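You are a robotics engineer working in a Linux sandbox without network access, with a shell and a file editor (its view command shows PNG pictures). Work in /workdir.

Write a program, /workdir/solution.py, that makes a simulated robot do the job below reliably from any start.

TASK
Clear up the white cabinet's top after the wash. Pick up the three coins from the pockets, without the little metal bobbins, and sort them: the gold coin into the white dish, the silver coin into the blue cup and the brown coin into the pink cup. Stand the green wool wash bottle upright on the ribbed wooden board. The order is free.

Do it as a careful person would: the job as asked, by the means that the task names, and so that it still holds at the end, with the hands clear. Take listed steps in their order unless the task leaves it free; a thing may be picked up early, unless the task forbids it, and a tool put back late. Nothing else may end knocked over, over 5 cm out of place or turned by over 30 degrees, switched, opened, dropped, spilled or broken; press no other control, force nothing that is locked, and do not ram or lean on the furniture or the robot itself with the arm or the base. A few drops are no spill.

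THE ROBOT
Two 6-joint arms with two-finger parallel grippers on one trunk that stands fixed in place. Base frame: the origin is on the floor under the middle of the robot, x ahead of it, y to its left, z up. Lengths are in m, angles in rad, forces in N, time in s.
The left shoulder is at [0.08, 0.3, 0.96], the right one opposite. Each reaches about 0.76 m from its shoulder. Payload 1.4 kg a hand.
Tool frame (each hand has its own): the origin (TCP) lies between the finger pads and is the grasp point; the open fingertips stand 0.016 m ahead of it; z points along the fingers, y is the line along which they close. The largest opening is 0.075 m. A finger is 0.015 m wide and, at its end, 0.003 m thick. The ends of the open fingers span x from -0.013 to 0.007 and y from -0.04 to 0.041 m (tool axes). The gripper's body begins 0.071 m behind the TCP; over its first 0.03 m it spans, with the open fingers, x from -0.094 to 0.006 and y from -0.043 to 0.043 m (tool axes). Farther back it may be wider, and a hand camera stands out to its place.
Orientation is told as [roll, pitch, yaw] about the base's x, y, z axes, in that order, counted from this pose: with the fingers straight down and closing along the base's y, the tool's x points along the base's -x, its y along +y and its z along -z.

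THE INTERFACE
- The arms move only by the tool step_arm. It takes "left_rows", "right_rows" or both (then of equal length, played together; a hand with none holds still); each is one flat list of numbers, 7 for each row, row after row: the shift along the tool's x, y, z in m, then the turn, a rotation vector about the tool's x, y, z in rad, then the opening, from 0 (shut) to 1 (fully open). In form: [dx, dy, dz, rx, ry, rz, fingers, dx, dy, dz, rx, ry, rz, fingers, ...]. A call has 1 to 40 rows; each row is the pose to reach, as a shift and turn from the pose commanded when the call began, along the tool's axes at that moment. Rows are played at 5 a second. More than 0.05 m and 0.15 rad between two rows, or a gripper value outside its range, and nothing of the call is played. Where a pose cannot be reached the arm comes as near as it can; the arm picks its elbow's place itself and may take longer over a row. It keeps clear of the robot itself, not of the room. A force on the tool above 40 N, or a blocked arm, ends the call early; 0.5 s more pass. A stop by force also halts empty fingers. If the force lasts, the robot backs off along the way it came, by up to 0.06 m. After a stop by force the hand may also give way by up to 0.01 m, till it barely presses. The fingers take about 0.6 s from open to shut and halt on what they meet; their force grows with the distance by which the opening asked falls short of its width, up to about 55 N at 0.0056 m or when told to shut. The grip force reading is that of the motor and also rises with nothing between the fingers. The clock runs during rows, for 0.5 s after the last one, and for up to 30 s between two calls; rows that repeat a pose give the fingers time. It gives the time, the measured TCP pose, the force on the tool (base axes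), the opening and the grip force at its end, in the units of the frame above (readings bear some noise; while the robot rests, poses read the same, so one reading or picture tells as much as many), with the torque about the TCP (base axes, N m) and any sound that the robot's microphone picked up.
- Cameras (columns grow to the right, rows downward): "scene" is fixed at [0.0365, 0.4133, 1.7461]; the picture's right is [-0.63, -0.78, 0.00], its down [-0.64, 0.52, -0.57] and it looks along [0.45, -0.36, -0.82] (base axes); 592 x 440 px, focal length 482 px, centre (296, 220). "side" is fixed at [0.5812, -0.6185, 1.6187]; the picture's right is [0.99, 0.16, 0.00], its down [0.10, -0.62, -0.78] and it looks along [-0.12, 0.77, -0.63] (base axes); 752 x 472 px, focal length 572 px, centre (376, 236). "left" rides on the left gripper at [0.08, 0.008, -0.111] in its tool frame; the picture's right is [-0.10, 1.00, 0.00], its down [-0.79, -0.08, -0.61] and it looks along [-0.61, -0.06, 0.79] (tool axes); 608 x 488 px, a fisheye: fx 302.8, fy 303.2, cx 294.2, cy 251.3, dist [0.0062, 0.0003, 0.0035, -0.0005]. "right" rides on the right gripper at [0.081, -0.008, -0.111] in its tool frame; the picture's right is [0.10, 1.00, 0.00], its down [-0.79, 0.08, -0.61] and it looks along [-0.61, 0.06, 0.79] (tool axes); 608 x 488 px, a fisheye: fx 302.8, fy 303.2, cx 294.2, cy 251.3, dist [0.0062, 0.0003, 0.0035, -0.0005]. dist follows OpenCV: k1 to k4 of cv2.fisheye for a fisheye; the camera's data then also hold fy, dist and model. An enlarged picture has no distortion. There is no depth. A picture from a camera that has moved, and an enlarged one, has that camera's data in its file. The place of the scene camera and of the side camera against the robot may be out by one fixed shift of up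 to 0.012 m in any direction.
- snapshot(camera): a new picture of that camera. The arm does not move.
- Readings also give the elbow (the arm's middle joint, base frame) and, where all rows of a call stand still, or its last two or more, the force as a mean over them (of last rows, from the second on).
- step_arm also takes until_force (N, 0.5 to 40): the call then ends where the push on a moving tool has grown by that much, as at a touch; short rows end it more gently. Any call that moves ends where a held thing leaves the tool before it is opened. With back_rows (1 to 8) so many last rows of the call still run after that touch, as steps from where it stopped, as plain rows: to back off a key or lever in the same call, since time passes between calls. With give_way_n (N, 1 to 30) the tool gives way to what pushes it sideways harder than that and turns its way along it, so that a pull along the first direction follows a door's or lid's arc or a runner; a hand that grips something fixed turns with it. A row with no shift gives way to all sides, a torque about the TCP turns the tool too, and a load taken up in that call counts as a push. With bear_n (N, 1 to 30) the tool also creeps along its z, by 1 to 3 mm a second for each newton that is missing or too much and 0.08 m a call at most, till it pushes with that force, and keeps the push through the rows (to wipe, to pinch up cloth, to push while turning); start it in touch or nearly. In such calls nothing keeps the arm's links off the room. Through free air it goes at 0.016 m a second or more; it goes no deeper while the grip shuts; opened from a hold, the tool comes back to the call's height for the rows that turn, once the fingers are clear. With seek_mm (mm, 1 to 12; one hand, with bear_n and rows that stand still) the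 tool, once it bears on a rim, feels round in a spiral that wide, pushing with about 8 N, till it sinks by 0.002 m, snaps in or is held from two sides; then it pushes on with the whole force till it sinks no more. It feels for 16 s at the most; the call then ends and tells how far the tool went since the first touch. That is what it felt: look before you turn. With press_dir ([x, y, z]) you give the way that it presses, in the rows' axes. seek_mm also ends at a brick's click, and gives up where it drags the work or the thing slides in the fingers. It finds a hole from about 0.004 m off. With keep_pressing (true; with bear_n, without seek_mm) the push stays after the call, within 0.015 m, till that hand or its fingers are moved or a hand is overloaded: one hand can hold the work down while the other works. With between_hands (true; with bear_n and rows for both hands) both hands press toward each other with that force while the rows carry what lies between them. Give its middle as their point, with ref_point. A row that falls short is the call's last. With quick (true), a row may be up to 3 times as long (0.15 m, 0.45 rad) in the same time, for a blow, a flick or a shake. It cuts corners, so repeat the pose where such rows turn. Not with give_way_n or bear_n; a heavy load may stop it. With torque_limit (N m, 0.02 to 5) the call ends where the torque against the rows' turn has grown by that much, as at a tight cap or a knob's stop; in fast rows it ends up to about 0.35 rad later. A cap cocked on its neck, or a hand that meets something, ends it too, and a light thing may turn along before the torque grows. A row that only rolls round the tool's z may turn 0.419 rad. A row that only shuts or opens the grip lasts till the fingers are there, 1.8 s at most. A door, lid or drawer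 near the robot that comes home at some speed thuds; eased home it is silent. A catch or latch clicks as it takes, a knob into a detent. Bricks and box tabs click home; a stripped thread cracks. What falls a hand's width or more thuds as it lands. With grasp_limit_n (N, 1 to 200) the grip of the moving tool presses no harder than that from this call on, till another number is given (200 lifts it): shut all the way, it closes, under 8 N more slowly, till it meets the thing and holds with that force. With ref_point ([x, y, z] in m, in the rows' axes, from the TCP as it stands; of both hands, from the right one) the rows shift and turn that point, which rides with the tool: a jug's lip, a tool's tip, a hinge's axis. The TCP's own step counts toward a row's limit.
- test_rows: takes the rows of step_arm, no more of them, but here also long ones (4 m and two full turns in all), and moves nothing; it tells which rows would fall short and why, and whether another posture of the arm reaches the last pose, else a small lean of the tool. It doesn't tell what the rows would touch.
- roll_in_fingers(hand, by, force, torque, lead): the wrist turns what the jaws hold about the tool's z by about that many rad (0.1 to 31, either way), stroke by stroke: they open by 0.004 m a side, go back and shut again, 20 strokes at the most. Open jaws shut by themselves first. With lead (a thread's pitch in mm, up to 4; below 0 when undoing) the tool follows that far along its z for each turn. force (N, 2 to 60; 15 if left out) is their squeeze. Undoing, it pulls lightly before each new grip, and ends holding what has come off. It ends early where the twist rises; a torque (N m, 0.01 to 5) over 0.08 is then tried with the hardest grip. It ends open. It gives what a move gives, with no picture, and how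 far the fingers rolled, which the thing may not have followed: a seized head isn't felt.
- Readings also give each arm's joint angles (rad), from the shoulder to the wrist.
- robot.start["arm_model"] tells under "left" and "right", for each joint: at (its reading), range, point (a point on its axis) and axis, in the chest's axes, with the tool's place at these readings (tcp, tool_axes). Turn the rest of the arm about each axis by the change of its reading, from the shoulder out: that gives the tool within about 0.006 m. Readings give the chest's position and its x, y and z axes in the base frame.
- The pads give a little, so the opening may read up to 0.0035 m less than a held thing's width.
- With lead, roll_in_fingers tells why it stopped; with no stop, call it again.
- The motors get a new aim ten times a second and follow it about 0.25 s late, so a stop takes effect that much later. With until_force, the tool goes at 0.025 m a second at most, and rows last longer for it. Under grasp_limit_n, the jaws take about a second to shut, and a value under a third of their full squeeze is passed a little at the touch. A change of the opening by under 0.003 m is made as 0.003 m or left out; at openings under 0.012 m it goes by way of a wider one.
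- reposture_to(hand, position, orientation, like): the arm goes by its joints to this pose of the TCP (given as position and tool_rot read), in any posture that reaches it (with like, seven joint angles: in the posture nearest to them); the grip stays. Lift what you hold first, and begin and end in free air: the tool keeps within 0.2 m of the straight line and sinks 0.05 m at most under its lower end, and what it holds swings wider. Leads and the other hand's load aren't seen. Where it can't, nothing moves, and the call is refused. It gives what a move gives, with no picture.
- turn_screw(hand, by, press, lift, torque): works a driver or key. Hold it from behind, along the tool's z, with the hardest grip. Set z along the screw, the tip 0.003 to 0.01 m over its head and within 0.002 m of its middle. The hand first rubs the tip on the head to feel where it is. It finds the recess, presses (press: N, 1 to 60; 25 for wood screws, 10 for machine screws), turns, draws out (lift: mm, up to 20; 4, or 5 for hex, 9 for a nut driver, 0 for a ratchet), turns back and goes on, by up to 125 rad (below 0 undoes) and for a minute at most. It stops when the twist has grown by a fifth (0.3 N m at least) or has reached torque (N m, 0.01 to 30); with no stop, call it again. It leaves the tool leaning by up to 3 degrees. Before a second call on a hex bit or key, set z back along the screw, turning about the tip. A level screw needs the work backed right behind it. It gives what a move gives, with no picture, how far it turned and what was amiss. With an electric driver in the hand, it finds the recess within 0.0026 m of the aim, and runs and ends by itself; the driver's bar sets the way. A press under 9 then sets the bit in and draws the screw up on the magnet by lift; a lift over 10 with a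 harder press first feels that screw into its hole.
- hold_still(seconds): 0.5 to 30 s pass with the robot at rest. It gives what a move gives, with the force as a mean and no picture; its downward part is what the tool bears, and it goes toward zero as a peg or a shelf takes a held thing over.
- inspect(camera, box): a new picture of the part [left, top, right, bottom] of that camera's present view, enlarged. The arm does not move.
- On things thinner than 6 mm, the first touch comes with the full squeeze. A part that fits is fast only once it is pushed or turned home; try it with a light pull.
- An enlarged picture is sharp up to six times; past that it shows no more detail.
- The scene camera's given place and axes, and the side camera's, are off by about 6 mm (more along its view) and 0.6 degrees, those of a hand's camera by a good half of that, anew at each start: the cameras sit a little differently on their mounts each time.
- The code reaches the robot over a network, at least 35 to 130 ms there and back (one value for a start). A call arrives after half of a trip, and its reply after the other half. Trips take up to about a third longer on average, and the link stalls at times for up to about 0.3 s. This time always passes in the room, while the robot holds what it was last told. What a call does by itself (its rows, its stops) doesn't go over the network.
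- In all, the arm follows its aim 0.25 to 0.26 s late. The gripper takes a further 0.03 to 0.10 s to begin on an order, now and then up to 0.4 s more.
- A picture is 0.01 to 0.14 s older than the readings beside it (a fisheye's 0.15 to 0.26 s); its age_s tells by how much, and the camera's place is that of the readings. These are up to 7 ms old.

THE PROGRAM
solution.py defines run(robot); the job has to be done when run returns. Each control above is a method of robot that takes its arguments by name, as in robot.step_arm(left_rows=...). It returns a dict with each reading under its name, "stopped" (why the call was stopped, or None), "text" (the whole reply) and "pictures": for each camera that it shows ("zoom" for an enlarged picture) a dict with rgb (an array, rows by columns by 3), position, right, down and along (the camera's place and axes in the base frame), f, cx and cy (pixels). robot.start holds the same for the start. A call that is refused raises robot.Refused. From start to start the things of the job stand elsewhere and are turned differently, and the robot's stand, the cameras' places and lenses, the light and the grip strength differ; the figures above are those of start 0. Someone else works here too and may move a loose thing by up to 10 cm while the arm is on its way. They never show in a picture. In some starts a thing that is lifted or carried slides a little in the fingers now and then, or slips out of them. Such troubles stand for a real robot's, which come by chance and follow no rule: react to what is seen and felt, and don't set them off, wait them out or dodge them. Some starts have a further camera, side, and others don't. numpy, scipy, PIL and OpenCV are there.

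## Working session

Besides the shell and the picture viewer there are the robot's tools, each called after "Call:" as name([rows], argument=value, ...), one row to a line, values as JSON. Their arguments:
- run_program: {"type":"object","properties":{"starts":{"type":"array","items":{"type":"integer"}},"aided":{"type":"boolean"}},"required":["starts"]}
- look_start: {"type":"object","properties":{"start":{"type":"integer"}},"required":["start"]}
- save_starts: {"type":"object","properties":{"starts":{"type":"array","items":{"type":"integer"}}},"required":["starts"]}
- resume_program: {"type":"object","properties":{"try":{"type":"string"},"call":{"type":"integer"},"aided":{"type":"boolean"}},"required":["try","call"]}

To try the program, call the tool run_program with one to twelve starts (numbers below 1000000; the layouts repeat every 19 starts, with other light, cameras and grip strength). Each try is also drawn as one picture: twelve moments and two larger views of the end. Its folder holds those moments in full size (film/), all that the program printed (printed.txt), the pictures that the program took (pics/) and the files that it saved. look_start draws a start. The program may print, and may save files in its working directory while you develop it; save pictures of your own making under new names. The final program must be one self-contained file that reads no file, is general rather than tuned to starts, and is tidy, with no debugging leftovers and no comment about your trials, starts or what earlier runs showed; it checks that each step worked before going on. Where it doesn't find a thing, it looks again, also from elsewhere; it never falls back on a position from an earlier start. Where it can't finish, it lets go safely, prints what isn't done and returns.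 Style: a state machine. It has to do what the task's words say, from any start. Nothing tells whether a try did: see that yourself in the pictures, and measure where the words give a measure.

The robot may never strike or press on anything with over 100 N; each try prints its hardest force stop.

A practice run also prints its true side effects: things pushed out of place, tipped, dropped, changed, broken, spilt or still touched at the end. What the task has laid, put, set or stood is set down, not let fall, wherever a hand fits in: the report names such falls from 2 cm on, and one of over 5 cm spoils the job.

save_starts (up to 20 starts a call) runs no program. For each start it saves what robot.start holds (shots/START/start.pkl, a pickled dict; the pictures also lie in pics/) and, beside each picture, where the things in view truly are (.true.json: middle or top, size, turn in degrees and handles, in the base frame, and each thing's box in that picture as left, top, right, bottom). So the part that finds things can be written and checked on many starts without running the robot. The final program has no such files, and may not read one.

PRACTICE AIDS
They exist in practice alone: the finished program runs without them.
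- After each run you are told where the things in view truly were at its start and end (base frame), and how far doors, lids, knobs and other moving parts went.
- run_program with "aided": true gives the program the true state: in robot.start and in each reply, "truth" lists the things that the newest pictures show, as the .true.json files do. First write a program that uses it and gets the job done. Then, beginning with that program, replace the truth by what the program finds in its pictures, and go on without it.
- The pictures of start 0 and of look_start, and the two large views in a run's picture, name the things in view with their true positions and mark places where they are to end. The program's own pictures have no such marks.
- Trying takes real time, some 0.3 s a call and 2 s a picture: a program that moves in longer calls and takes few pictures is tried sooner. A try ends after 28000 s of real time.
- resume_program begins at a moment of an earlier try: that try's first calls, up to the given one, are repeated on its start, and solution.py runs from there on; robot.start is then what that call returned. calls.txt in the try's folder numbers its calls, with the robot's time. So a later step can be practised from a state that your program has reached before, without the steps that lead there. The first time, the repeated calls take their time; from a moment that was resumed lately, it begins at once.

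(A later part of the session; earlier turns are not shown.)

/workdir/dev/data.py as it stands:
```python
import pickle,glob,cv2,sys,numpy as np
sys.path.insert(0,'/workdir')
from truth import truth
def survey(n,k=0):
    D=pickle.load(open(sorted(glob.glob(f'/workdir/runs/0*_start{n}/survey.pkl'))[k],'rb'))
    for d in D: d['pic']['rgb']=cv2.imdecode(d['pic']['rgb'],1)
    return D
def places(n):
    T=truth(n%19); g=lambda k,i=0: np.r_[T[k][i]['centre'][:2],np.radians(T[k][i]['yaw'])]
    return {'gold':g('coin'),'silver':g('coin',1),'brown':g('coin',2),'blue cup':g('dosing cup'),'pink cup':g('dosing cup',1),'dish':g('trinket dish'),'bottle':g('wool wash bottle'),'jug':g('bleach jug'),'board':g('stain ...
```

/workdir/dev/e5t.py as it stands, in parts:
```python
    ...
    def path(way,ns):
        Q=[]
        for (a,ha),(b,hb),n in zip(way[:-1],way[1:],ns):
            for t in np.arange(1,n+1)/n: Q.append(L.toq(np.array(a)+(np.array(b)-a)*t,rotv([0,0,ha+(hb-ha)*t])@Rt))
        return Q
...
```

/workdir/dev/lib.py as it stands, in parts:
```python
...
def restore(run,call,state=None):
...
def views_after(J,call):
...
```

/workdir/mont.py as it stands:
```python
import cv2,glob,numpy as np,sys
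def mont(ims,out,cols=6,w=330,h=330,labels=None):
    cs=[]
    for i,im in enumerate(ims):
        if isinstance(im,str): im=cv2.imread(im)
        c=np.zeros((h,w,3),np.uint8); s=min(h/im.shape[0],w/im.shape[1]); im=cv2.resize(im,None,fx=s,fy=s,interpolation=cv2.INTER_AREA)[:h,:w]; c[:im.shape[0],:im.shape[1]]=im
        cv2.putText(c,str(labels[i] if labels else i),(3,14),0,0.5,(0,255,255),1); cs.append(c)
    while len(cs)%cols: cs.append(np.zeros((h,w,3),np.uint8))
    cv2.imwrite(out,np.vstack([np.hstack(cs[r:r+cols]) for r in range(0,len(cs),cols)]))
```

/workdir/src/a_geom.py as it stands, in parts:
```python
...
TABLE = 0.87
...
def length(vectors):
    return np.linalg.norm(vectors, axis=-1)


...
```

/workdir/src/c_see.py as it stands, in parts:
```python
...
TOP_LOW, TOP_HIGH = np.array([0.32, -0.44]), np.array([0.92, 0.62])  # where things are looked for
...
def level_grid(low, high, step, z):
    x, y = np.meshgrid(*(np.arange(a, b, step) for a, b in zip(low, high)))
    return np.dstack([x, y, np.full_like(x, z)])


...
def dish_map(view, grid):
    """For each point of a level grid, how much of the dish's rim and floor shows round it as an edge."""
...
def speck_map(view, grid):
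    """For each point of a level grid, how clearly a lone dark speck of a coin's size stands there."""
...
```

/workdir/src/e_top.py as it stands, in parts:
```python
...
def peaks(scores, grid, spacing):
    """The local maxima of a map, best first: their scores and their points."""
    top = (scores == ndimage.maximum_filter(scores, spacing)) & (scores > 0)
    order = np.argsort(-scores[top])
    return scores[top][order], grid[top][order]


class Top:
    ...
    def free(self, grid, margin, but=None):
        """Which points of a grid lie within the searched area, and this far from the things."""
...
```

```bash
cd /workdir && cat src/a_geom.py src/b_shapes.py src/c_see.py
```

```text
"""Sorts three coins into their vessels and stands the wool wash bottle on the board.

A pose is [x, y, z, heading, bank, tilt]: the grasp point in the base frame, and the hand's turn
away from "fingers down" about the vertical, about the heading and about the closing line.
"""
from collections import Counter, namedtuple
from enum import Enum, auto
from itertools import product

import cv2
import numpy as np
from scipy import ndimage
from scipy.optimize import least_squares
from scipy.sparse.csgraph import dijkstra
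from scipy.spatial.distance import cdist
from scipy.spatial.transform import Rotation

TABLE = 0.87
UP = np.array([0.0, 0.0, 1.0])


class Trouble(Exception):
    """A step did not work out; the state machine recovers and looks again."""


# ------------------------------------------------------------------------------------ geometry

FINGERS_DOWN = np.diag([-1.0, 1.0, -1.0])


def turn(vector):
    return Rotation.from_rotvec(vector).as_matrix()


def axes_of(pose):
    return Rotation.from_euler("ZXY", np.asarray(pose)[..., 3:] * [1, 1, -1]).as_matrix() @ FINGERS_DOWN


def pose_of(place, axes):
    return np.concatenate([place, Rotation.from_matrix(axes @ FINGERS_DOWN).as_euler("ZXY") * [1, 1, -1]], -1)


def shifted(pose, by):
    return pose + np.concatenate([by, np.zeros_like(by)], -1)


def length(vectors):
    return np.linalg.norm(vectors, axis=-1)


def dot(a, b):
    return (a * b).sum(-1)


def toward(heading, rise=0.0):
    """Unit vectors with this heading and this angle above the level."""
    return np.stack([np.cos(heading) * np.cos(rise), np.sin(heading) * np.cos(rise), np.sin(rise) + 0 * heading], -1)


def circle(count):
    return toward(np.arange(count) * 2 * np.pi / count)


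# ---------------------------------------------------------------------------------- kinematics

UPPER_ARM, FOREARM, ELBOW_OFFSET, WRIST = 0.264, 0.25224, 0.2402, 0.074
WRIST_TO_TCP = np.array([0.044, 0.0, 0.1663])
JOINT_MIN = np.array([-1.6, -1.42, ELBOW_OFFSET + 0.2, -1.44, -1.35, -1.96])  # some way short of the stops
JOINT_MAX = np.array([1.6, 1.95, 2.9, 1.44, 1.35, 1.96])
STIFFNESS = np.array([80.0, 80.0, 80.0, 10.0, 10.0, 10.0])  # N m / rad
FRICTION, FRICTION_BY_LEVER = np.array([3.0, 2.0, 0.0, 4.5, 3.5, 3.5]) / 1000, 0.023  # rad, and rad / m, by which a joint lags


def forward(base, q):
    """The tool's place and axes, and the links' points, for joint angles q (..., 6)."""
    q = np.moveaxis(q, -1, 0)[..., None]
    out = np.cos(q[0]) * [1, 0, 0] + np.sin(q[0]) * [0, 1, 0]
    side = np.cross(UP, out)

    def leaning(angle):
        return out * np.sin(angle) + UP * np.cos(angle)

    shoulder = base + 0.02 * out
    elbow = shoulder + UPPER_ARM * leaning(q[1])
    forearm_end = elbow + FOREARM * leaning(q[1] + q[2] - ELBOW_OFFSET)
    ahead = leaning(q[1] + q[2] + q[3])
    above = np.cross(ahead, side)
    wrist = forearm_end + WRIST * ahead
    across = side * np.cos(q[4]) - ahead * np.sin(q[4])
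    axes = np.stack([across * np.sin(q[5]) - above * np.cos(q[5]),
                     across * np.cos(q[5]) + above * np.sin(q[5]),
                     ahead * np.cos(q[4]) + side * np.sin(q[4])], -1)
    links = [a + (b - a) * t for a, b in ((shoulder, elbow), (elbow, forearm_end)) for t in (0.25, 0.5, 0.75, 1)]
    return wrist + axes @ WRIST_TO_TCP, axes, np.stack(links + [wrist + 0.05 * above], -2)


def inverse(base, place, axes):
    """Joint angles (elbow up) for tool poses; the farther out of reach, the more the elbow is overstretched."""
    wrist = place - axes @ WRIST_TO_TCP - base
    q1 = np.arctan2(wrist[..., 1], wrist[..., 0])
    out = np.stack([np.cos(q1), np.sin(q1), 0 * q1], -1)
    side = np.cross(UP, out)
    x, z = axes[..., 0], axes[..., 2]
    pitch, q5 = np.arctan2(z[..., 2], dot(z, out)), np.arcsin(np.clip(dot(z, side), -1, 1))
    ahead = out * np.cos(pitch)[..., None] + UP * np.sin(pitch)[..., None]
    across = side * np.cos(q5)[..., None] - ahead * np.sin(q5)[..., None]
    q6 = np.arctan2(dot(x, across), -dot(x, np.cross(ahead, side)))
    reach, rise = dot(wrist, out) - 0.02 - WRIST * np.cos(pitch), wrist[..., 2] - WRIST * np.sin(pitch)
    cosine = (reach**2 + rise**2 - UPPER_ARM**2 - FOREARM**2) / (2 * UPPER_ARM * FOREARM)
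    bend = np.arccos(np.clip(cosine, -1, 1)) - np.maximum(cosine - 1, 0)
    q2 = np.arctan2(reach, rise) - np.arctan2(FOREARM * np.sin(bend), UPPER_ARM + FOREARM * np.cos(bend))
    q3 = bend + ELBOW_OFFSET
    return np.stack([q1, q2, q3, np.pi / 2 - pitch - q2 - q3, q5, q6], -1)


# -------------------------------------------------------------------------------------- things

class Shape:
    """An upright body of level sections (height, half length, half width, shift along) with rounded corners.

    Its place is [x, y, z of the foot, yaw]. A hollow one is the wall of a round vessel.
    The real thing may stand out of it by the skin.
    """

    def __init__(self, sections, rounding=1.0, hollow=False, skin=0.0015):
        self.sections, self.rounding, self.hollow, self.skin = np.array(sections), rounding, hollow, skin
        self.height = self.sections[-1, 0]
        ring = circle(24) @ turn(UP * np.pi / 24)
        self.rings = np.array([np.sign(ring) * [a - b * rounding, b - b * rounding, 0] + ring * b * rounding + [along, 0, z]
                               for z, a, b, along in self.sections])
        self.round = np.allclose(self.sections[:, 1], self.sections[:, 2])

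    def outline(self, place):
        return place[:3] + self.rings @ turn(UP * place[3]).T

    def distance(self, place, points):
        """How far the points are from the thing; beyond 0.07 m, by its bounding box only."""
        local = (points - place[:3]) @ turn(UP * place[3])
        result = np.maximum(self.rings.min((0, 1)) - local, local - self.rings.max((0, 1))).max(-1)
        near = result < 0.07
        x, y, z = local[near].T
        gaps = []
        for low, high in zip(self.sections, self.sections[1:]):
            rise, flare = high[:2] - low[:2]
            if self.hollow:
                out, up = np.hypot(x, y) - low[1], z - low[0]
                t = np.clip((out * flare + up * rise) / (flare**2 + rise**2), 0, 1)
                gaps.append(np.hypot(out - t * flare, up - t * rise))
            else:
                t = np.clip((z - low[0]) / rise, 0, 1)
                level, a, b, along = (p + (q - p) * t for p, q in zip(low, high))
                corner = b * self.rounding
                flat = box_distance(abs(x - along) - a + corner, abs(y) - b + corner) - corner
                gaps.append(box_distance(flat, abs(z - level) - 0.002))
        result[near] = np.min(gaps, 0)
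        return result - self.skin


def box_distance(u, v):
    return np.hypot(np.maximum(u, 0), np.maximum(v, 0)) + np.minimum(np.maximum(u, v), 0)


def lathe(*sections, hollow=False):
    return Shape([(z, r, r, 0) for z, r in sections], hollow=hollow)


COIN_RADIUS, COIN_RING, COIN_THICKNESS, BOBBIN_HEIGHT = 0.012, 0.00866, 0.0023, 0.0115
COLLAR_HEIGHT, COLLAR_SHIFT, BOTTLE_WEIGHT = 0.243, 0.005, 9.0
BOARD_HEIGHT, VESSEL_FLOOR = 0.018, 0.007
VESSELS = {"gold": "dish", "silver": "blue cup", "brown": "pink cup"}
BOBBIN = lathe((0, COIN_RADIUS), (BOBBIN_HEIGHT, COIN_RADIUS))
CUP = lathe((0, 0.0222), (0.0605, 0.0287), hollow=True)
COLLAR_AND_CAP = np.array([np.vstack([circle(24) * r + UP * z for z, r in part])
                           for part in (((-0.0077, 0.0235), (0.0077, 0.0235)), ((0.0077, 0.0163), (0.0365, 0.0154)))])
CUP_OUTSIDE = np.array([np.vstack([circle(24) * r + UP * z for z, r in ((0, 0.0235), (0.062, 0.0302))])])
SHAPES = {
    "jug": Shape([(0, 0.0885, 0.048, -0.002), (0.18, 0.095, 0.053, -0.003), (0.208, 0.0905, 0.054, -0.006),
                  (0.272, 0.0765, 0.044, -0.012), (0.313, 0.051, 0.034, -0.005), (0.335, 0.02, 0.02, 0),
                  (0.366, 0.02, 0.02, 0)], rounding=0.9, skin=0.006),
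    "bottle": Shape([(0, 0.056, 0.031, 0), (0.12, 0.0565, 0.029, 0.003), (0.168, 0.053, 0.027, 0.006),
                     (0.21, 0.039, 0.025, 0.006), (0.228, 0.02, 0.02, 0.005), (0.25, 0.0245, 0.0245, 0.005),
                     (0.252, 0.017, 0.017, 0.005), (0.281, 0.015, 0.015, 0.005)], skin=0.006),
    "board": Shape([(0.002, 0.0585, 0.0785, 0), (0.012, 0.0585, 0.0785, 0)], rounding=0.07, skin=0.004),
    "blue cup": CUP,
    "pink cup": CUP,
    "dish": lathe((0.007, 0.0), (0.007, 0.03), (0.023, 0.054), hollow=True),
}
# ---------------------------------------------------------------------------------- perception

COLOURS = {  # hue from, hue to, saturation from, saturation to
    "jug": [(42, 66, 0.5, 1.0), (-3, 16, 0.6, 1.0)],
    "bottle": [(90, 165, 0.17, 0.7)],
    "board": [(27, 40, 0.3, 0.68)],
    "blue cup": [(205, 229, 0.35, 1.0)],
    "pink cup": [(-40, -6, 0.2, 0.75)],
}
DOUBT = {"jug": 0.005, "bottle": 0.004, "board": 0.002}  # how far a sighting may be off
TOP_LOW, TOP_HIGH = np.array([0.32, -0.44]), np.array([0.92, 0.62])  # where things are looked for
CLEAR_SPECK = 0.45  # from this score on, a speck is taken for a real thing
CLEAR_RING = {"gold": 0.19, "brown": 0.19, "silver": 0.3, None: np.inf}  # and a ring with such a rim for a coin


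class View:
    """A picture and its camera. The camera's mount carries the error of its stated place."""

    def __init__(self, picture, mount):
        self.picture, self.mount, self.stated = picture, mount, mount.stated(picture)
        rgb = picture["rgb"].astype(np.float32) / 255
        sample = rgb[::4, ::4].reshape(-1, 3)
        grey = sample[(sample.max(1) > 0.3) & (sample.max(1) < 0.97) & (sample.min(1) > 0.72 * sample.max(1))]
        white = np.median(grey / grey.mean(1, keepdims=True), 0) * np.median(grey) if len(grey) > 50 else 0.6
        self.rgb = rgb / white
        hue, self.saturation, self.value = cv2.split(cv2.cvtColor(self.rgb, cv2.COLOR_RGB2HSV))
        self.hue = (hue + 60) % 360 - 60
        self.plain = (self.saturation < 0.2) & (self.value > 0.55)
        self.masks = {}
        self.align()

    def align(self):
        self.place, self.axes = self.mount.stand(self.stated, self.mount.error)

    def pixels(self, points):
        lens, ray = self.picture, (points - self.place) @ self.axes.T
        if lens.get("model") == "fisheye":
            off = np.hypot(ray[..., 0], ray[..., 1]) + 1e-9
            angle = np.arctan2(off, ray[..., 2])
            scale = angle * np.polyval([*lens["dist"][::-1], 1], angle**2) / off
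        else:
            scale = 1 / np.maximum(ray[..., 2], 1e-3)
        return ray[..., :2] * scale[..., None] * [lens["f"], lens.get("fy", lens["f"])] + [lens["cx"] - 0.5, lens["cy"] - 0.5]

    def sample(self, image, points, beyond=0.0):
        """The image's values where the points (rows, columns, 3) show."""
        return cv2.remap(image, self.pixels(points).astype(np.float32), None, cv2.INTER_LINEAR,
                         borderMode=cv2.BORDER_CONSTANT, borderValue=(beyond,) * 3)

    def mask(self, name):
        """Where the picture has a thing's colour (holes filled), and where it shows plain ground."""
        if name not in self.masks:
            own = np.zeros_like(self.plain)
            for h0, h1, s0, s1 in COLOURS[name]:
                own |= (self.hue >= h0) & (self.hue <= h1) & (self.saturation >= s0) & (self.saturation <= s1)
            own = ndimage.binary_opening(ndimage.binary_fill_holes(ndimage.binary_closing(own & (self.value > 0.12))))
            labels = np.zeros(own.shape, np.uint8)  # a white label on the thing is no ground
            for contour in cv2.findContours(own.astype(np.uint8), cv2.RETR_EXTERNAL, cv2.CHAIN_APPROX_SIMPLE)[0]:
                cv2.fillConvexPoly(labels, cv2.convexHull(contour), 1)
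            self.masks[name] = own, self.plain & (labels == 0)
        return self.masks[name]

    def match(self, name, place):
        """How well a thing's silhouette at this place covers its colour: 1 at best, 0 where hidden."""
        own, ground = self.mask(name)
        rings = self.pixels(SHAPES[name].outline(place))
        low, high = rings.min((0, 1)), rings.max((0, 1))
        pad = 0.4 * (high - low).min()
        low, high = np.maximum(low - pad, 0).astype(int), np.minimum(high + pad, own.shape[::-1]).astype(int)
        if (high - low).min() < 3:
            return 0.0
        inside = np.zeros((high - low)[::-1], np.uint8)
        for slab in zip(rings, rings[1:]):
            cv2.fillConvexPoly(inside, cv2.convexHull(((np.vstack(slab) - low) * 16).astype(np.int32)), 1, shift=4)
        area = cv2.contourArea(cv2.convexHull(rings.reshape(-1, 2).astype(np.float32)))
        window = np.s_[low[1]:high[1], low[0]:high[0]]
        inside = inside.view(bool)
        covered = np.count_nonzero(own[window] & inside)
        missed = np.count_nonzero(own[window]) - covered
        return (covered - np.count_nonzero(ground[window] & inside)) / (area + missed)


def climb(score, start, steps, halvings=3):
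    """Pattern search: the best place near start, and its score."""
    best, top = start, score(start)
    moves = np.diag(steps)[np.flatnonzero(steps)]
    for scale in 0.5**np.arange(halvings + 1):
        for _ in range(20):
            before = top
            for move in np.vstack([moves, -moves]) * scale:
                value = score(best + move)
                if value > top:
                    best, top = best + move, value
            if top == before:
                break
    return best, top


def fit(views, name, place, step=0.008):
    """The place near the given one where a coloured thing matches the views best, and its score."""
    def score(trial):
        return sum(max(view.match(name, trial), -0.2) for view in views)

    if SHAPES[name].round:
        return climb(score, place, [step, step, 0, 0])
    place = max((np.r_[place[:3], place[3] + yaw] for yaw in np.arange(16) * np.pi / 8), key=score)
    return climb(score, place, [step, step, 0, 0.2])


def search(view, name, low=TOP_LOW, high=TOP_HIGH):
    """The best place for a coloured thing in one view, anywhere between two corners."""
    step = 0.4 * SHAPES[name].sections[0, 1:3].min()
    feet = level_grid(low, high, step, TABLE)
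    own = view.mask(name)[0].astype(np.float32)
    body = SHAPES[name].rings[0, ::4] * [0.5, 0.5, 0]
    heights = np.array([0.1, 0.4, 0.7]) * SHAPES[name].height
    cover = np.mean([view.sample(own, feet + point + UP * z) for point in body for z in heights], 0)
    likely = feet[cover > 0.6 * cover.max()]
    places = [np.r_[foot, 0] for foot in likely[::1 + len(likely) // 300]]
    if not places:
        return None, 0.0
    return fit([view], name, max(places, key=lambda place: view.match(name, place)), step)


def level_grid(low, high, step, z):
    x, y = np.meshgrid(*(np.arange(a, b, step) for a, b in zip(low, high)))
    return np.dstack([x, y, np.full_like(x, z)])


def ring_kernel(radius, width, step):
    """Weights that average over a ring, and the doubled angle round it."""
    u, v = np.meshgrid(*[np.arange(-int((radius + 3 * width) / step), int((radius + 3 * width) / step) + 1) * step] * 2)
    ring = np.exp(-((np.hypot(u, v) - radius) / width)**2 / 2)
    return ring / ring.sum(), 2 * np.arctan2(v, u)


def convolve(image, kernel):
    return cv2.filter2D(image, -1, kernel, borderType=cv2.BORDER_CONSTANT)


def dish_map(view, grid):
    """For each point of a level grid, how much of the dish's rim and floor shows round it as an edge."""
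    step, score = grid[0, 1, 0] - grid[0, 0, 0], 0.0
    shade = cv2.GaussianBlur(np.log(view.value + 0.02), (0, 0), 0.7)
    for height, radius, weight in ((0.024, 0.0545, 1.0), (0.007, 0.031, 0.5)):
        flat = cv2.GaussianBlur(view.sample(shade, grid + UP * height), (0, 0), 0.0012 / step)
        white = ndimage.binary_erosion(view.sample(view.plain.astype(np.float32), grid + UP * height) > 0.5, iterations=2)
        down, right = np.gradient(flat, step)
        energy = white / (right**2 + down**2 + 5.0**2)
        ring, angle = ring_kernel(radius, 0.0025, step)
        score += weight * (convolve((right**2 - down**2) * energy, ring * np.cos(angle))
                           + convolve(2 * right * down * energy, ring * np.sin(angle)))
    return score


def speck_map(view, grid):
    """For each point of a level grid, how clearly a lone dark speck of a coin's size stands there."""
    step, dark, busy = grid[0, 1, 0] - grid[0, 0, 0], [], []
    layers = np.dstack([view.rgb.min(2), view.plain, view.plain])
    for height in (0.0, 0.007, 0.014):
        flat, plain, _ = cv2.split(view.sample(layers, grid + UP * height))
        ground = cv2.morphologyEx(cv2.blur(flat, (3, 3)), cv2.MORPH_CLOSE, np.ones((int(0.045 / step) | 1,) * 2))
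        dark.append(np.clip((1 - flat / (ground + 0.01)) / 0.4, 0, 1))
        busy.append(np.maximum(dark[-1], 1 - plain))
    around = cv2.blur(np.minimum(busy[0], busy[2]), (3, 3))
    ring = np.array([np.roll(around, np.round(way[:2] * 0.021 / step).astype(int), (0, 1)) for way in circle(24)])
    line = np.minimum(ring[:12], ring[12:]).max(0)
    return np.maximum(convolve(dark[1], ring_kernel(0.004, 0.0035, step)[0]) - ring.mean(0) - line, 0)


def camera_axes(picture):
    return np.array([picture["right"], picture["down"], picture["along"]])


class Mount:
    """What carries a fixed camera; its error is the turn and shift by which that is off its stated pose."""

    spread = np.r_[[0.007] * 3, [0.006] * 3]

    def __init__(self):
        self.error = np.zeros_like(self.spread)

    def stated(self, picture):
        return np.array(picture["position"]), camera_axes(picture)

    def stand(self, stated, error):
        """The camera's true place and axes (rows)."""
        return stated[0] + error[3:], stated[1] @ turn(error[:3])


def adjust(sightings):
    """Corrects the mounts so that the sightings (view, name, point) of each thing agree; gives the things' x, y."""
    views = list(dict.fromkeys(view for view, _, _ in sightings))
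    mounts = list(dict.fromkeys(view.mount for view in views))
    spots = {name: point[:2] for _, name, point in sightings}
    seer, seen = np.array([(views.index(view), list(spots).index(name)) for view, name, _ in sightings]).T
    rays = np.array([view.axes @ (point - view.place) for view, _, point in sightings])
    heights = [point[2] for _, _, point in sightings]
    doubt = np.array([DOUBT.get(name, 0.0015) for _, name, _ in sightings])
    cuts = np.cumsum([len(mount.error) for mount in mounts])

    def misfit(unknown):
        *errors, xy = np.split(unknown, cuts)
        places, axes = map(np.array, zip(*(view.mount.stand(view.stated, errors[mounts.index(view.mount)]) for view in views)))
        ray = dot(axes[seer], (np.c_[xy.reshape(-1, 2)[seen], heights] - places[seer])[:, None])
        miss = (ray - rays * (length(ray) / length(rays))[:, None]) / doubt[:, None]
        miss /= (1 + dot(miss, miss)[:, None] / 4)**0.35
        return np.concatenate([miss.ravel(), *(error / mount.spread for error, mount in zip(errors, mounts))])

    start = np.concatenate([*(mount.error for mount in mounts), *spots.values()])
    *errors, xy = np.split(least_squares(misfit, start, x_scale=0.01, ftol=1e-3, max_nfev=30).x, cuts)
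    for mount, error in zip(mounts, errors):
        mount.error = error
    for view in views:
        view.align()
    return dict(zip(spots, xy.reshape(-1, 2)))


def edge_contrast(view, image, line, reach):
    """How much brighter the image is just outside a convex outline (points in order) than just inside."""
    corners = view.pixels(line)
    runs = np.diff(corners, axis=0)
    normals = runs[:, ::-1] * [1, -1] / (length(runs)[:, None] + 1e-9)
    normals *= np.sign(dot(normals, corners[1:] - corners.mean(0)).sum())
    points = corners[:-1] + runs * np.linspace(0.1, 0.9, 5)[:, None, None]
    outside, inside = (cv2.remap(image, (points + normals * side).astype(np.float32), None, cv2.INTER_LINEAR) for side in (reach, -reach))
    return np.mean(outside - inside)


def pinpoint(view, name, guess, bodies):
    """Where a coloured thing's convex bodies (points, from the guess) truly are, and how much of their edge shows."""
    sight = (guess - view.place) / length(guess - view.place)
    across = np.cross(UP, sight) / length(np.cross(UP, sight))
    frame, shift = np.array([sight, across, np.cross(sight, across)]), np.zeros(3)

    def contrast(shift, image, reach):
        total = 0.0
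        for points in guess + shift @ frame + bodies:
            order = cv2.convexHull(view.pixels(points).astype(np.float32), returnPoints=False)[:, 0]
            total += edge_contrast(view, image, points[[*order, order[0]]], reach)
        return total / len(bodies)

    foreign = 1 - view.mask(name)[0].astype(np.float32)
    tint = view.value * view.saturation * np.maximum(np.cos(np.radians(view.hue - sum(COLOURS[name][0][:2]) / 2)), 0)
    for image, reach, steps in ((foreign, 8.0, [0, 0.004, 0.004]), (foreign, 3.0, [0.004, 0.002, 0.002]),
                                (-tint, 1.2, [0.001, 0.0005, 0.0005])):
        image = cv2.GaussianBlur(image, (0, 0), reach)
        shift = climb(lambda trial: contrast(trial, image, reach), shift, steps, 2)[0]
    return guess + shift @ frame, contrast(shift, foreign, 3.0)


def measure_coin(view, guess):
    """The middle of a coin's face, from the size of the ring engraved on it, and the coin's colour; or None."""
    step = 0.0002
    per_mm = 0.001 * view.picture["f"] / length(guess - view.place)
    grey = cv2.GaussianBlur(view.rgb.sum(2), (0, 0), 0.1 * per_mm)
    closed = cv2.morphologyEx(grey, cv2.MORPH_CLOSE, cv2.getStructuringElement(cv2.MORPH_ELLIPSE, (int(0.5 * per_mm) * 2 + 1,) * 2))
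    lines = cv2.GaussianBlur(np.tanh((1 - grey / (closed + 0.01)) / 0.08), (0, 0), 0.12 * per_mm)
    away = (guess - view.place) * [1, 1, 0]
    away /= length(away)
    frame = np.array([np.cross(UP, away), away])
    ticks = np.arange(-0.045, 0.045, step)
    grid = np.dstack(np.meshgrid(ticks, ticks))
    flat = view.sample(lines, guess + grid @ frame)
    u, v = np.meshgrid(*[np.arange(-70, 71) * step] * 2)
    trials = []
    for scale, stretch in product(np.arange(0.78, 1.3, 0.025), (0.88, 0.94, 1.0, 1.06, 1.12)):
        off = (np.hypot(u, v / stretch) - COIN_RING * scale) / 0.00025
        ring, flanks = np.exp(-off**2 / 2), np.exp(-off**2 / 18)
        response = cv2.filter2D(flat, -1, ring / ring.sum() - flanks / flanks.sum(), borderType=cv2.BORDER_CONSTANT)
        trials.append((response.max(), *grid.reshape(-1, 2)[response.argmax()], scale, stretch))

    def clarity(trial):
        rings = np.array([-0.0007, 0, 0.0007])[:, None, None] + COIN_RING * trial[2]
        inner, on, outer = view.sample(lines, guess + (trial[:2] + rings * circle(72)[:, :2] * [1, trial[3]]) @ frame)
        return np.mean(np.sqrt(np.maximum(on, 0)) - np.sqrt(np.maximum(inner + outer, 0) / 2))

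    finds = []
    while trials and len(finds) < 4:
        best, score = climb(clarity, np.array(max(trials)[1:]), [0.0002, 0.0002, 0.012, 0.02])
        trials = [trial for trial in trials if length(trial[1:3] - best[:2]) > 0.004 and trial != max(trials)]
        centre = view.place + (guess + best[:2] @ frame - view.place) / best[2]
        colour = coin_colour(view, centre)
        finds.append((score - CLEAR_RING[colour] - (abs(centre[2] - TABLE - 0.008) > 0.022), centre, colour))
    margin, centre, colour = max(finds, key=lambda find: find[0])
    return (centre, colour) if margin > 0 else None


def coin_colour(view, centre):
    """The colour of a coin's rim, which mirrors only the white top; its face may mirror a cup."""
    near = toward(np.arctan2(*(view.place - centre)[1::-1]) + np.linspace(-0.9, 0.9, 25))
    rim = view.sample(view.rgb, centre + near * COIN_RADIUS - UP * COIN_THICKNESS * np.linspace(0.3, 0.65, 3)[:, None, None])
    hue, saturation, _ = cv2.cvtColor(np.median(rim, (0, 1), keepdims=True), cv2.COLOR_RGB2HSV)[0, 0]
    return "silver" if saturation < 0.24 else "brown" if 10 < hue < 34 else "gold" if 34 <= hue < 60 else None


def enlarged(robot, camera, view, points, pad):
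    """An enlarged picture, by a view's camera, of the points and pad pixels around them."""
    pixels, size = view.pixels(points), view.rgb.shape[1::-1]
    low, high = np.clip(pixels.min(0) - pad, 0, np.array(size) - 24), np.clip(pixels.max(0) + pad, 24, size)
    return View(robot.inspect(camera=camera, box=[int(edge) for edge in (*low, *high)])["pictures"]["zoom"], view.mount)
```

```bash
cd /workdir && cat > /tmp/a1.py <<'E'
import sys; sys.path.insert(0,'/workdir/dev')
from lib import *
J=restore('033_start96',84,'release_coin')
J.top.places['dish']=J.top.places['dish']
print(J.top.places['dish'])
V=views_after(J,84)
print({k:v.file for k,v in V.items()})
grid=level_grid(TOP_LOW-0.06,TOP_HIGH+0.06,0.002,TABLE)
true=np.array([0.503,-0.23,TABLE]); old=np.array([0.482,-0.282,TABLE])
tot=0
for k,v in V.items():
    m=dish_map(v,grid); tot=tot+np.maximum(m,0)
    print(k,'true',m[length(grid-true)<0.008].max(),'old',m[length(grid-old)<0.008].max(),'max',m.max(),grid.reshape(-1,3)[m.argmax()])
print(tot[length(grid-true)<0.008].max(),tot[length(grid-old)<0.008].max(), [x[:4] for x in peaks(tot*J.top.free(grid,0.04,'dish'),grid,21)])
ims=[cv2.resize(v.picture['rgb'][...,::-1],(640,480)) for v in V.values()]
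cv2.imwrite('/tmp/m.png',np.vstack([np.hstack(ims[:2]),np.hstack(ims[2:])]))
V=views_after(J,93)
ims=[cv2.resize(v.picture['rgb'][...,::-1],(640,480)) for v in V.values()]
cv2.imwrite('/tmp/m2.png',np.vstack([np.hstack(ims[:2]),np.hstack(ims[2:])]))
grid=level_grid(TOP_LOW-0.03,TOP_HIGH+0.03,0.002,TABLE)
c=np.array([0.472,-0.287,TABLE])
for k,v in V.items():
    m=speck_map(v,grid); print(k,m[length(grid-c)<0.008].max())
E
python3 /tmp/a1.py
```

```text
[ 0.48 -0.28  0.87  0.  ]
{'scene': '/workdir/runs/033_start96/pics/101_scene.png', 'side': '/workdir/runs/033_start96/pics/102_side.png', 'left': '/workdir/runs/033_start96/pics/103_left.png', 'right': '/workdir/runs/033_start96/pics/104_right.png'}
scene true 0.5288124 old -0.023480877 max 0.55997044 [ 0.52 -0.21  0.87]
side true 0.25136277 old -0.011736534 max 0.5886813 [ 0.53 -0.    0.87]
left true 0.2059716 old 0.041653223 max 0.6437657 [ 0.48 -0.21  0.87]
right true 0.25568962 old 0.13254671 max 0.40430984 [ 0.53 -0.22  0.87]
1.1147399 0.13254671 [array([1.11, 0.74, 0.7 , 0.52], dtype=float32), array([[ 0.5 , -0.23,  0.87],
       [ 0.92,  0.15,  0.87],
       [ 0.46, -0.37,  0.87],
       [ 0.49, -0.38,  0.87]])]
scene 0.15870117
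side 0.2513316
left 0.55060756
right 0.04027015
```

```bash
cd /workdir && cat src/d_arm.py src/f_plan.py
```

```text
# ---------------------------------------------------------------------------------------- arms

OPEN = 0.075
FINGER = np.array([  # balls (x, y beyond the pad, z, radius) that fill a finger
    [0.005, 0.0015, 0.014, 0.002], [-0.004, 0.0015, 0.014, 0.002], [0.003, 0.004, 0.003, 0.004],
    [0.002, 0.006, -0.01, 0.006], [0.0, 0.009, -0.024, 0.009], [-0.003, 0.012, -0.04, 0.011],
    [-0.006, 0.016, -0.06, 0.015], [-0.018, 0.003, -0.004, 0.003], [-0.032, 0.004, -0.02, 0.004],
    [-0.046, 0.005, -0.034, 0.006], [-0.08, 0.008, -0.06, 0.012]])
PALM = np.array([[x, y, -0.086, 0.02] for x in (-0.076, -0.044, -0.012) for y in (-0.028, 0.0, 0.028)]
                + [[-0.044, 0.0, z, 0.037] for z in (-0.115, -0.145, -0.175, -0.2)]
                + [[0.015, 0.0, -0.135, 0.012], [0.04, 0.0, -0.13, 0.012], [0.063, 0.0, -0.126, 0.012],
                   [0.087, 0.0, -0.121, 0.028]])
LINK_RADIUS = 0.045
NO_LOAD = np.zeros((0, 4))
FINGER_OUTLINE = np.array([  # an open finger as the hand's camera sees it: out along its back, home along its pad
    [0.006, 0.0444, -0.01], [0.006, 0.0426, 0.0], [0.006, 0.0414, 0.006], [0.006, 0.0402, 0.014], [0.006, 0.0397, 0.0155],
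    [0.006, 0.0387, 0.016], [0.0, 0.0375, 0.016], [-0.006, 0.0375, 0.014], [-0.0134, 0.0375, 0.006], [-0.018, 0.0375, 0.0],
    [-0.0245, 0.0375, -0.01]])


def hand_balls(gap):
    finger = FINGER + [0, gap / 2, 0, 0]
    return np.vstack([finger, finger * [1, -1, 1, 1], PALM])


def pose_distance(a, b):
    return length((a - b) * [1, 1, 1, 0.15, 0.15, 0.15])


class Arm(Mount):
    """One arm with its hand camera. Poses are true ones: the error of its readings is allowed for.

    That error is an offset of each joint, and a shift of the whole arm beyond the one that
    makes up for those offsets in the posture in which the arm starts.
    """

    spread = np.array([0.008, 0.01, 0.01, 0.06, 0.025, 0.045, 0.003, 0.003, 0.003])

    def __init__(self, robot, name):
        super().__init__()
        self.robot, self.name = robot, name
        self.side = 1 if name == "left" else -1
        self.base = np.array([0.06, 0.3 * self.side, 0.96])
        self.reply = robot.start
        self.aim = self.home = place, axes = self.reading()
        self.home_angles = self.angles
        picture = robot.start["pictures"][name]
        self.camera_place, self.camera_axes = (picture["position"] - place) @ axes, camera_axes(picture) @ axes
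        self.camera_shift = np.zeros(3)
        self.opening = OPEN
        self.drag = np.zeros(6)  # the way that each joint last moved

    def reading(self):
        axes = Rotation.from_euler("xyz", self.reply[self.name + "_tool_rot"]).as_matrix() @ FINGERS_DOWN
        return np.array(self.reply[self.name + "_position"]), axes

    @property
    def angles(self):
        return inverse(self.base, *self.reading())

    @property
    def gap(self):
        return self.reply[self.name + "_finger_gap"]

    def shift(self, error):
        return self.home[0] - forward(self.base, self.home_angles + error[:6])[0] + error[6:]

    def true_tool(self, q, error):
        return forward(self.base + self.shift(error), q + error[:6])

    @property
    def pose(self):
        return pose_of(*self.true_tool(self.angles, self.error)[:2])

    def stated(self, picture):
        axes = camera_axes(picture).T @ self.camera_axes
        return inverse(self.base, picture["position"] - axes @ self.camera_place, axes)

    def stand(self, stated, error):
        place, axes, _ = self.true_tool(stated, error)
        return place + axes @ (self.camera_place + self.camera_shift), self.camera_axes @ axes.T

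    def locate_camera(self, views):
        """Finds where the camera sits on the hand, from the open fingers' outline in its views."""
        place, axes, _ = self.true_tool(views[0].stated, self.error)
        light = np.clip(np.max([view.value for view in views], 0), 0.35, 0.8)

        def score(shift, reach):
            return sum(edge_contrast(views[0], light, place + (FINGER_OUTLINE * [1, side, 1] - shift) @ axes.T, reach) for side in (1, -1))

        coarse = max(np.array(list(product(np.linspace(-0.009, 0.009, 7), repeat=3))), key=lambda shift: score(shift, 5))
        sight = self.camera_place / length(self.camera_place)
        frame = np.array([sight, [0, 1, 0], np.cross(sight, [0, 1, 0])])
        found = climb(lambda shift: score(shift @ frame, 4), frame @ coarse, [0.003, 0.001, 0.001], 1)[0]
        self.camera_shift += climb(lambda shift: score(shift @ frame, 1.2), found, [0.001, 0.0004, 0.0004])[0] @ frame
        for view in views:
            view.align()

    def joints(self, poses):
        """The joints' readings at true poses."""
        return inverse(self.base + self.shift(self.error), poses[..., :3], axes_of(poses)) - self.error[:6]

    def levers(self, q):
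        """The lever on each joint of a weight at the grasp point."""
        return (forward(self.base, q + 1e-4 * np.eye(6))[0] - forward(self.base, q)[0])[:, 2] / 1e-4

    def slack(self, poses):
        """How far the joints keep from their limits at these poses; below zero is out of reach."""
        read, true = self.joints(poses), inverse(self.base, poses[..., :3], axes_of(poses))
        limits = np.minimum(np.minimum(read, true) - JOINT_MIN, JOINT_MAX - np.maximum(read, true)).min(-1)
        return np.minimum(limits, 2 * (read[..., 2] - ELBOW_OFFSET - 0.58 * (true[..., 2] - ELBOW_OFFSET)))

    def strain(self, q):
        """What the joints must add to q to shift the hand by the arm's error; they do so only at 0.1 rad/s."""
        shift = self.shift(self.error) + [1e-6, 0, 0]
        return (inverse(self.base - shift / length(shift) * 1e-5, *forward(self.base, q)[:2]) - q) * (length(shift) + 0.004) / 1e-5

    def balls(self, poses, gap, load=NO_LOAD):
        """Centres and radii of balls that fill the arm's links, its hand and what that holds."""
        axes, hand = axes_of(poses), np.vstack([hand_balls(gap), load])
        links = forward(self.base, inverse(self.base, poses[..., :3], axes))[2]
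        centres = poses[..., None, :3] + hand[:, :3] @ np.swapaxes(axes, -1, -2)
        return np.concatenate([links, centres], -2), np.r_[[LINK_RADIUS] * links.shape[-2], hand[:, 3]]

    def settle(self):
        """Makes the commanded pose the present one."""
        self.aim = self.reading()
        orientation = Rotation.from_matrix(self.aim[1] @ FINGERS_DOWN).as_euler("xyz")
        self.reply = self.robot.reposture_to(hand=self.name, position=self.aim[0].tolist(), orientation=orientation.tolist())

    def send(self, rows, **options):
        rows = np.c_[rows, np.full(len(rows), self.opening / OPEN)]
        self.reply = self.robot.step_arm(**{self.name + "_rows": rows.ravel().tolist()}, **options)
        if self.reply["stopped"] or "out of reach" in self.reply["text"]:
            self.aim, self.drag = self.reading(), np.zeros(6)
            raise Trouble(f"the {self.name} arm stopped: {self.reply['stopped'] or 'out of reach'}")

    def set_fingers(self, opening, **options):
        self.opening = opening
        self.send(np.zeros((3, 6)), **options)

    def follow(self, poses, loads=0.0):
        """Plays poses as rows, leading each joint by its friction and by the load.

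        A joint with little way to go is led warily, lest it overshoot.
        A loaded arm that stands still counts as blocked and sinks, so a load goes in one slow call.
        """
        start = last = self.angles
        wanted, loaded = self.joints(poses), np.any(loads)
        aims = [inverse(self.base, *self.aim)]
        for before, q, load in zip([start, *wanted], wanted, np.broadcast_to(loads, len(wanted))):
            moving = abs(q - last) > 0.002
            self.drag, last = np.where(moving, np.sign(q - last), self.drag), np.where(moving, q, last)
            levers = self.levers(q)
            friction = FRICTION + FRICTION_BY_LEVER * abs(levers)
            lead = np.where(abs(q - start) < 0.02, np.clip(self.drag * (aims[0] - start), 0.6 * friction, 2 * friction), friction)
            aim = np.clip(q + self.drag * lead + load * levers / STIFFNESS, JOINT_MIN - 0.08, JOINT_MAX + 0.08)
            share = np.linspace(0, 1, 20)
            places, axes, _ = forward(self.base, np.linspace(aims[-1], aim, len(share)))
            shifts = length(np.diff(places, axis=0))
            turns = Rotation.from_matrix(np.swapaxes(axes[:-1], 1, 2) @ axes[1:]).magnitude()
            waits = abs(np.diff(self.strain(np.linspace(before, q, len(share))), axis=0)).max(1) / 0.02
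            if loaded:
                waits[waits < shifts / 0.005] = 0
            rows = np.r_[0, np.cumsum(np.max([shifts / 0.047, turns / 0.14, waits], 0) + 1e-6)]
            aims += list(aims[-1] + np.outer(np.interp(np.linspace(0, rows[-1], int(rows[-1]) + 2)[1:], rows, share), aim - aims[-1]))
        aims = np.array(aims[1:] + aims[-1:])
        if loaded and len(aims) > 40:
            raise Trouble("the way is too long for this load")
        for first in range(0, len(aims), 40):
            places, axes, _ = forward(self.base, aims[first:first + 40])
            (place, frame), self.aim = self.aim, (places[-1], axes[-1])
            rows = np.c_[(places - place) @ frame, Rotation.from_matrix(frame.T @ axes).as_rotvec()]
            self.send(rows, **({"until_force": 40} if loaded else {}))

    def move(self, *goals, step=0.035):
        """Goes through the goals in straight lines, easing in and out of each."""
        path = [self.pose, *goals]
        self.follow(np.vstack([eased(a, b, step) for a, b in zip(path, path[1:])]))

    def home_in(self, goal, within):
        """Corrects the pose, a few times at most, till it is within so much of the goal along the tool's axes."""
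        for _ in range(4):
            if (abs((goal - self.pose)[:3] @ axes_of(goal)) > within).any():
                self.move(goal, step=0.01)


def eased(a, b, step):
    count = int(1.57 * max(length(b[:3] - a[:3]) / step, length(b[3:] - a[3:]) / (3.6 * step))) + 2
    return a + (b - a) * (1 - np.cos(np.pi * np.arange(1, count + 1) / count))[:, None] / 2


# ------------------------------------------------------------------------------------ planning

Plan = namedtuple("Plan", "cost arm pose hover")  # the hand acts at the pose, and comes and goes by the hover
BARRED = 100.0  # a plan that costs this much cannot be carried out
DRAWS = np.random.default_rng(0)
COIN_OPENING, DROP_OPENING = 0.045, 0.031
WALL, WALL_BOX = 0.92, np.array([0.77, 1.31])  # the wall's x; x and z of the lower edge of the box that hangs on it


def shortfall(margin, wanted):
    """The cost of a margin: none from the wanted one on, one at zero, barred below."""
    return np.where(margin < 0, BARRED * (1 - margin / wanted), np.maximum(1 - margin / wanted, 0)**2)


def cheapest(arm, judge, low, high):
    """The best plan among the choices between low and high; judge gives their costs, poses and hovers."""
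    random, low, high = np.random.default_rng(0), np.array(low), np.array(high)
    choices = random.uniform(low, high, (150 * len(low), len(low)))
    for spread in (0.15, 0.1, 0.06, 0.03, 0.015, 0.007):
        costs, poses, hovers = judge(*choices.T)
        best = np.argsort(costs)[:12]
        variants = np.repeat(choices[best], 4 * len(low), 0)
        choices = np.vstack([choices[best], np.clip(random.normal(variants, spread * (high - low)), low, high)])
    return Plan(costs[best[0]], arm, poses[best[0]], hovers[best[0]])


def route(start, goal, margins, wanted, spread, rise):
    """Waypoints from start to goal that keep the wanted margins, but for near the ends; or None.

    They are drawn round the straight line and up to rise above it, and checked only as they are needed.
    """
    ends = np.array([start, goal])
    least = np.minimum(margins(ends), wanted) - 0.003

    def allowed(poses):
        funnels = least + 0.25 * pose_distance(poses[:, None], ends)[..., None]
        return (margins(poses) > np.minimum(funnels.min(1), wanted)).all(-1)

    def passable(a, b):
        return allowed(np.linspace(a, b, int(pose_distance(a, b) / 0.007) + 3)).all()

    if passable(start, goal):
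        return [goal]
    count = 2000
    vias = start + (goal - start) * np.clip(DRAWS.uniform(-0.2, 1.2, (count, 1)), 0, 1)
    vias += DRAWS.normal(size=(count, 6)) * spread * DRAWS.random((count, 1))
    vias[:, 2] += rise * np.minimum(1.5 * DRAWS.random(count), 1)
    nodes = np.vstack([ends, vias[allowed(vias)][:500]])
    spans, passed = pose_distance(nodes[:, None], nodes), set()
    cost = np.where(spans < 0.12, spans + 10 * spans**2 + 0.02, 0)
    for _ in range(200):
        onward = dijkstra(cost, indices=1, return_predecessors=True)[1]
        if onward[0] < 0:
            break
        chain = [0]
        while chain[-1] != 1:
            chain.append(onward[chain[-1]])
        for a, b in set(zip(chain, chain[1:])) - passed:
            if passable(nodes[a], nodes[b]):
                passed.add((a, b))
            else:
                cost[a, b] = cost[b, a] = 0
        if passed.issuperset(zip(chain, chain[1:])):
            waypoints = []
            while len(chain) > 1:
                chain = chain[next((k for k in range(len(chain) - 1, 1, -1) if passable(nodes[chain[0]], nodes[chain[k]])), 1):]
                waypoints.append(nodes[chain[0]])
            return waypoints
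    return None


def sunk(waypoints, margins, wanted, floor):
    """Poses along the waypoints, each as low above the floor as the margins let it and its neighbours be."""
    legs = [np.linspace(a, b, 3 * int(pose_distance(a, b) / 0.045) + 4)[1:] for a, b in zip(waypoints, waypoints[1:])]
    poses = np.vstack([waypoints[0], *legs])
    trials = poses - np.arange(0, 0.1, 0.005)[:, None, None] * np.r_[UP, 0, 0, 0]
    gaps = margins(trials.reshape(-1, 6)).reshape(*trials.shape[:2], -1)
    free = np.logical_and.accumulate((gaps >= np.minimum(gaps[0], wanted)).all(-1) & (trials[..., 2] >= np.minimum(floor, poses[:, 2])))
    poses[:, 2] = np.minimum(poses[:, 2], ndimage.maximum_filter1d(np.where(free, trials[..., 2], np.inf).min(0), 7))
    return poses[::3]


def pose_holding(point, held, heading, tilt):
    """Poses with a level closing line that bring a point of the hand to a point of the room."""
    poses = np.stack(np.broadcast_arrays(0.0, 0.0, 0.0, heading, 0.0, tilt), -1)
    return shifted(poses, point - axes_of(poses) @ held)


def lies_flat(coin):
    return coin[2] < TABLE + 0.009


def coin_balls(centre, pose):
    """The middle and the ends of a level coin as a load of the hand at this pose."""
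    points = centre + np.outer([0, 0.009, -0.009], toward(pose[3]))
    return np.c_[(points - pose[:3]) @ axes_of(pose) * [1, 0, 1], [0.002, 0.003, 0.003]]


def bottle_balls(place, pose):
    """Points on the bottle's skin as a load of the hand at this pose."""
    rings = SHAPES["bottle"].outline(place)
    points = np.vstack([rings[0, ::2], (rings[0, ::6] + place[:3]) / 2, *rings[1:4, ::3], (rings[0, ::3] + rings[1, ::3]) / 2])
    return np.c_[(points - pose[:3]) @ axes_of(pose), np.full(len(points), 0.004)]


class Planner:
    """Chooses poses and ways for one arm while the other stands still."""

    def __init__(self, top, arm, other):
        self.top, self.arm, self.other = top, arm, other

    def bearing(self, point):
        return np.arctan2(*(point - self.arm.base)[1::-1])

    def margins(self, poses, gap, load=NO_LOAD, but=(), spot=None):
        """How far the arm keeps from the things, from the room and the other arm, and from its joints' limits."""
        centres, radii = self.arm.balls(poses, gap, load)
        x, _, z = np.moveaxis(centres, -1, 0)
        floor = np.where(radii > 0.0195, z - TABLE, np.inf)  # only the fingers and their load go down to the top
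        room = np.minimum.reduce([floor, WALL - x, np.maximum(WALL_BOX[0] - x, WALL_BOX[1] - z)])
        others, sizes = self.other.balls(self.other.pose, OPEN)
        apart = cdist(centres.reshape(-1, 3), others[sizes > 0.01]) - sizes[sizes > 0.01]
        room = np.minimum(room, apart.min(1).reshape(room.shape) - 0.02)
        return np.stack([(self.top.distance(centres, but, spot) - radii).min(-1),
                         np.minimum((room - radii).min(-1), poses[..., 0] - 0.2), 0.1 * self.arm.slack(poses)], -1)

    def cost(self, poses, hovers, *how, **what):
        """What it costs in margins to go in from the hovers to the poses."""
        margins = self.margins(np.concatenate([poses, (poses + hovers) / 2, hovers]), *how, **what).reshape(3, -1, 3).min(0)
        return (shortfall(margins - [0.006, 0.006, 0], np.array([0.025, 0.025, 0.05])) * [4, 3, 2]).sum(-1)

    def peer(self, centre, slant):
        """To see a coin from higher up and at a slant to the line from the shoulder."""
        def judge(heading, tilt):
            poses = pose_holding(centre, 0.085 * UP, self.bearing(centre) + heading, tilt)
            return self.cost(poses, poses, COIN_OPENING) + 4 * (tilt - 0.1)**2 + 4 * (heading - slant)**2, poses, poses

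        return cheapest(self.arm, judge, [-1.2, 0.0], [1.2, 0.8])

    def pick(self, centre):
        """To take a coin by its rim; one that lies flat, with the ends of upright fingers resting on the top."""
        held, best_tilt, weight = ([0.004, 0, 0.011], 0.0, 20) if lies_flat(centre) else ([-0.002, 0, 0.008], 0.25, 4)

        def judge(heading, tilt):
            poses = pose_holding(centre, held, self.bearing(centre) + heading, tilt)
            hovers = shifted(poses, -0.05 * axes_of(poses)[..., 2])
            costs = self.cost(poses, hovers, COIN_OPENING, spot=centre) + weight * (tilt - best_tilt)**2 + 0.2 * heading**2
            return costs, poses, hovers

        return cheapest(self.arm, judge, [-1.4, best_tilt - 0.15], [1.4, 0.8])

    def drop(self, name, load):
        """To let go of a coin in a vessel, as low down as the fingers can get."""
        shape, place = SHAPES[name], self.top.places[name]
        leeway, snug = (0.02, -0.002) if name == "dish" else (0.006, 0.002)

        def judge(heading, tilt, roll, dx, dy, height, rise):
            heading = self.bearing(place[:3]) + heading
            axes = Rotation.from_euler("ZYZ", np.c_[heading, -tilt, roll]).as_matrix() @ FINGERS_DOWN
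            poses = pose_of(place[:3] + np.c_[leeway * dx, leeway * dy, height] - axes @ load[0, :3], axes)
            hovers = shifted(poses, toward(heading + np.pi, rise) * (shape.height + 0.045 - height)[:, None])
            centres, radii = self.arm.balls(np.concatenate([poses, (2 * poses + hovers) / 3]), DROP_OPENING, load)
            inside = (shape.distance(place, centres) - radii).min(-1).reshape(2, -1).min(0)
            costs = (self.cost(poses, hovers, DROP_OPENING, load, [name]) + 6 * shortfall(inside - snug, 0.007)
                     + (height - VESSEL_FLOOR) / 0.012 + 0.7 * (dx**2 + dy**2) + poses[:, 4]**2 + 0.1 * roll**2 + 0.2 * (rise - 1.57)**2)
            return costs, poses, hovers

        return cheapest(self.arm, judge, [-1.0, 0.0, -1.95, -1, -1, 0.018, 0.6], [1.0, 1.45, 1.95, 1, 1, shape.height + 0.03, 1.57])

    def seize(self, collar):
        """To take the bottle by its collar with a level hand; at the edge of reach, with the fingertips."""
        def judge(heading, tilt, short):
            heading = self.bearing(collar) + heading
            poses = pose_holding(collar - toward(heading) * short[:, None], np.zeros(3), heading, tilt)
            hovers = shifted(poses, -toward(heading) * (0.065 - short)[:, None])
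            centres, radii = self.arm.balls(poses, OPEN)
            body = (SHAPES["bottle"].distance(self.top.places["bottle"], centres) - radii)[:, radii > 0.0195].min(-1)
            costs = (self.cost(poses, hovers, OPEN, but=["bottle"]) + 2 * shortfall(body, 0.015)
                     + (short / 0.007)**2 + 3 * (tilt - 1.65)**2)
            return costs, poses, hovers

        return cheapest(self.arm, judge, [-0.9, 1.45, -0.003], [0.9, 1.92, 0.026])

    def stand(self, grip, bottle, stop=None, leeway=0.012):
        """To set the bottle, gripped at that pose, down on the board or near a stop, and to get the open hand clear of it."""
        load, foot = bottle_balls(bottle, grip), (bottle[:3] - grip[:3]) @ axes_of(grip)
        spot = self.top.places["board"][:3] + UP * BOARD_HEIGHT if stop is None else np.r_[stop[:2], TABLE]
        but = ["bottle", "board"] if stop is None else ["bottle"]

        def judge(heading, dx, dy, rise):
            heading = self.bearing(spot) + heading
            feet = spot + leeway * np.c_[dx, dy, 0 * dx]
            poses = np.c_[feet, heading, np.tile(grip[4:], (len(dx), 1))]
            poses = shifted(poses, -axes_of(poses) @ foot)
            hovers = shifted(poses, 0.07 * toward(heading + np.pi, rise))
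            costs = (self.cost(poses, shifted(poses, np.tile(0.02 * UP, (len(dx), 1))), OPEN, load, but)
                     + self.cost(poses, hovers, OPEN, but=but) + dx**2 + dy**2 + 0.3 * rise + 0.3 * (heading - grip[3])**2)
            return costs, poses, hovers

        return cheapest(self.arm, judge, [-1.2, -1, -1, 0.0], [1.2, 1, 1, 1.3])

    def way(self, goal, load=NO_LOAD, shunned=()):
        """A way for the hand that stays above the cups, and does not pass over the shunned things."""
        def margins(poses):
            beside = [length(poses[:, :2] - self.top.places[name][:2]) - SHAPES[name].sections[-1, 1] for name in shunned]
            return np.c_[self.margins(poses, max(self.arm.gap, self.arm.opening), load), poses[:, 2] - TABLE, *beside]

        for care in (1.0, 0.5, 0.25):
            wanted = np.r_[care * np.array([0.035, 0.035, 0.03]), 0.06 + 0.04 * care, [0.1 * care - 0.08] * len(shunned)]
            waypoints = route(self.arm.pose, goal, margins, wanted, np.array([0.1, 0.1, 0.08, 0.4, 0.3, 0.3]), 0.05)
            if waypoints:
                return waypoints
        raise Trouble(f"the {self.arm.name} arm finds no way")

    def hop(self, goal, load):
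        """Poses that lift the bottle, carry it over no higher than need be, and lower it at the goal."""
        def margins(poses):
            return self.margins(poses, 0.05, load, ["bottle"])

        def lifted(pose):
            ways = shifted(np.tile(pose, (8, 1)), 0.02 * UP - np.outer(np.arange(8) * 0.002, toward(self.bearing(pose[:3]))))
            return ways[np.argmax(np.minimum(self.arm.slack(ways), 0.1))]

        start = self.arm.pose
        for care, rise, width in ((0.022, 0.025, 0.1), (0.022, 0.08, 0.1), (0.022, 0.09, 0.2), (0.013, 0.08, 0.1), (0.013, 0.09, 0.2)):
            wanted = np.array([care, 0.02, 0.01])
            waypoints = route(lifted(start), lifted(goal), margins, wanted, np.array([width, width, 0, 0.4, 0, 0]), rise)
            if waypoints:
                floor = min(start[2], goal[2]) + 0.025
                return np.vstack([sunk([lifted(start), *waypoints], margins, wanted, floor), goal])
        raise Trouble("there is no way for the bottle")
```

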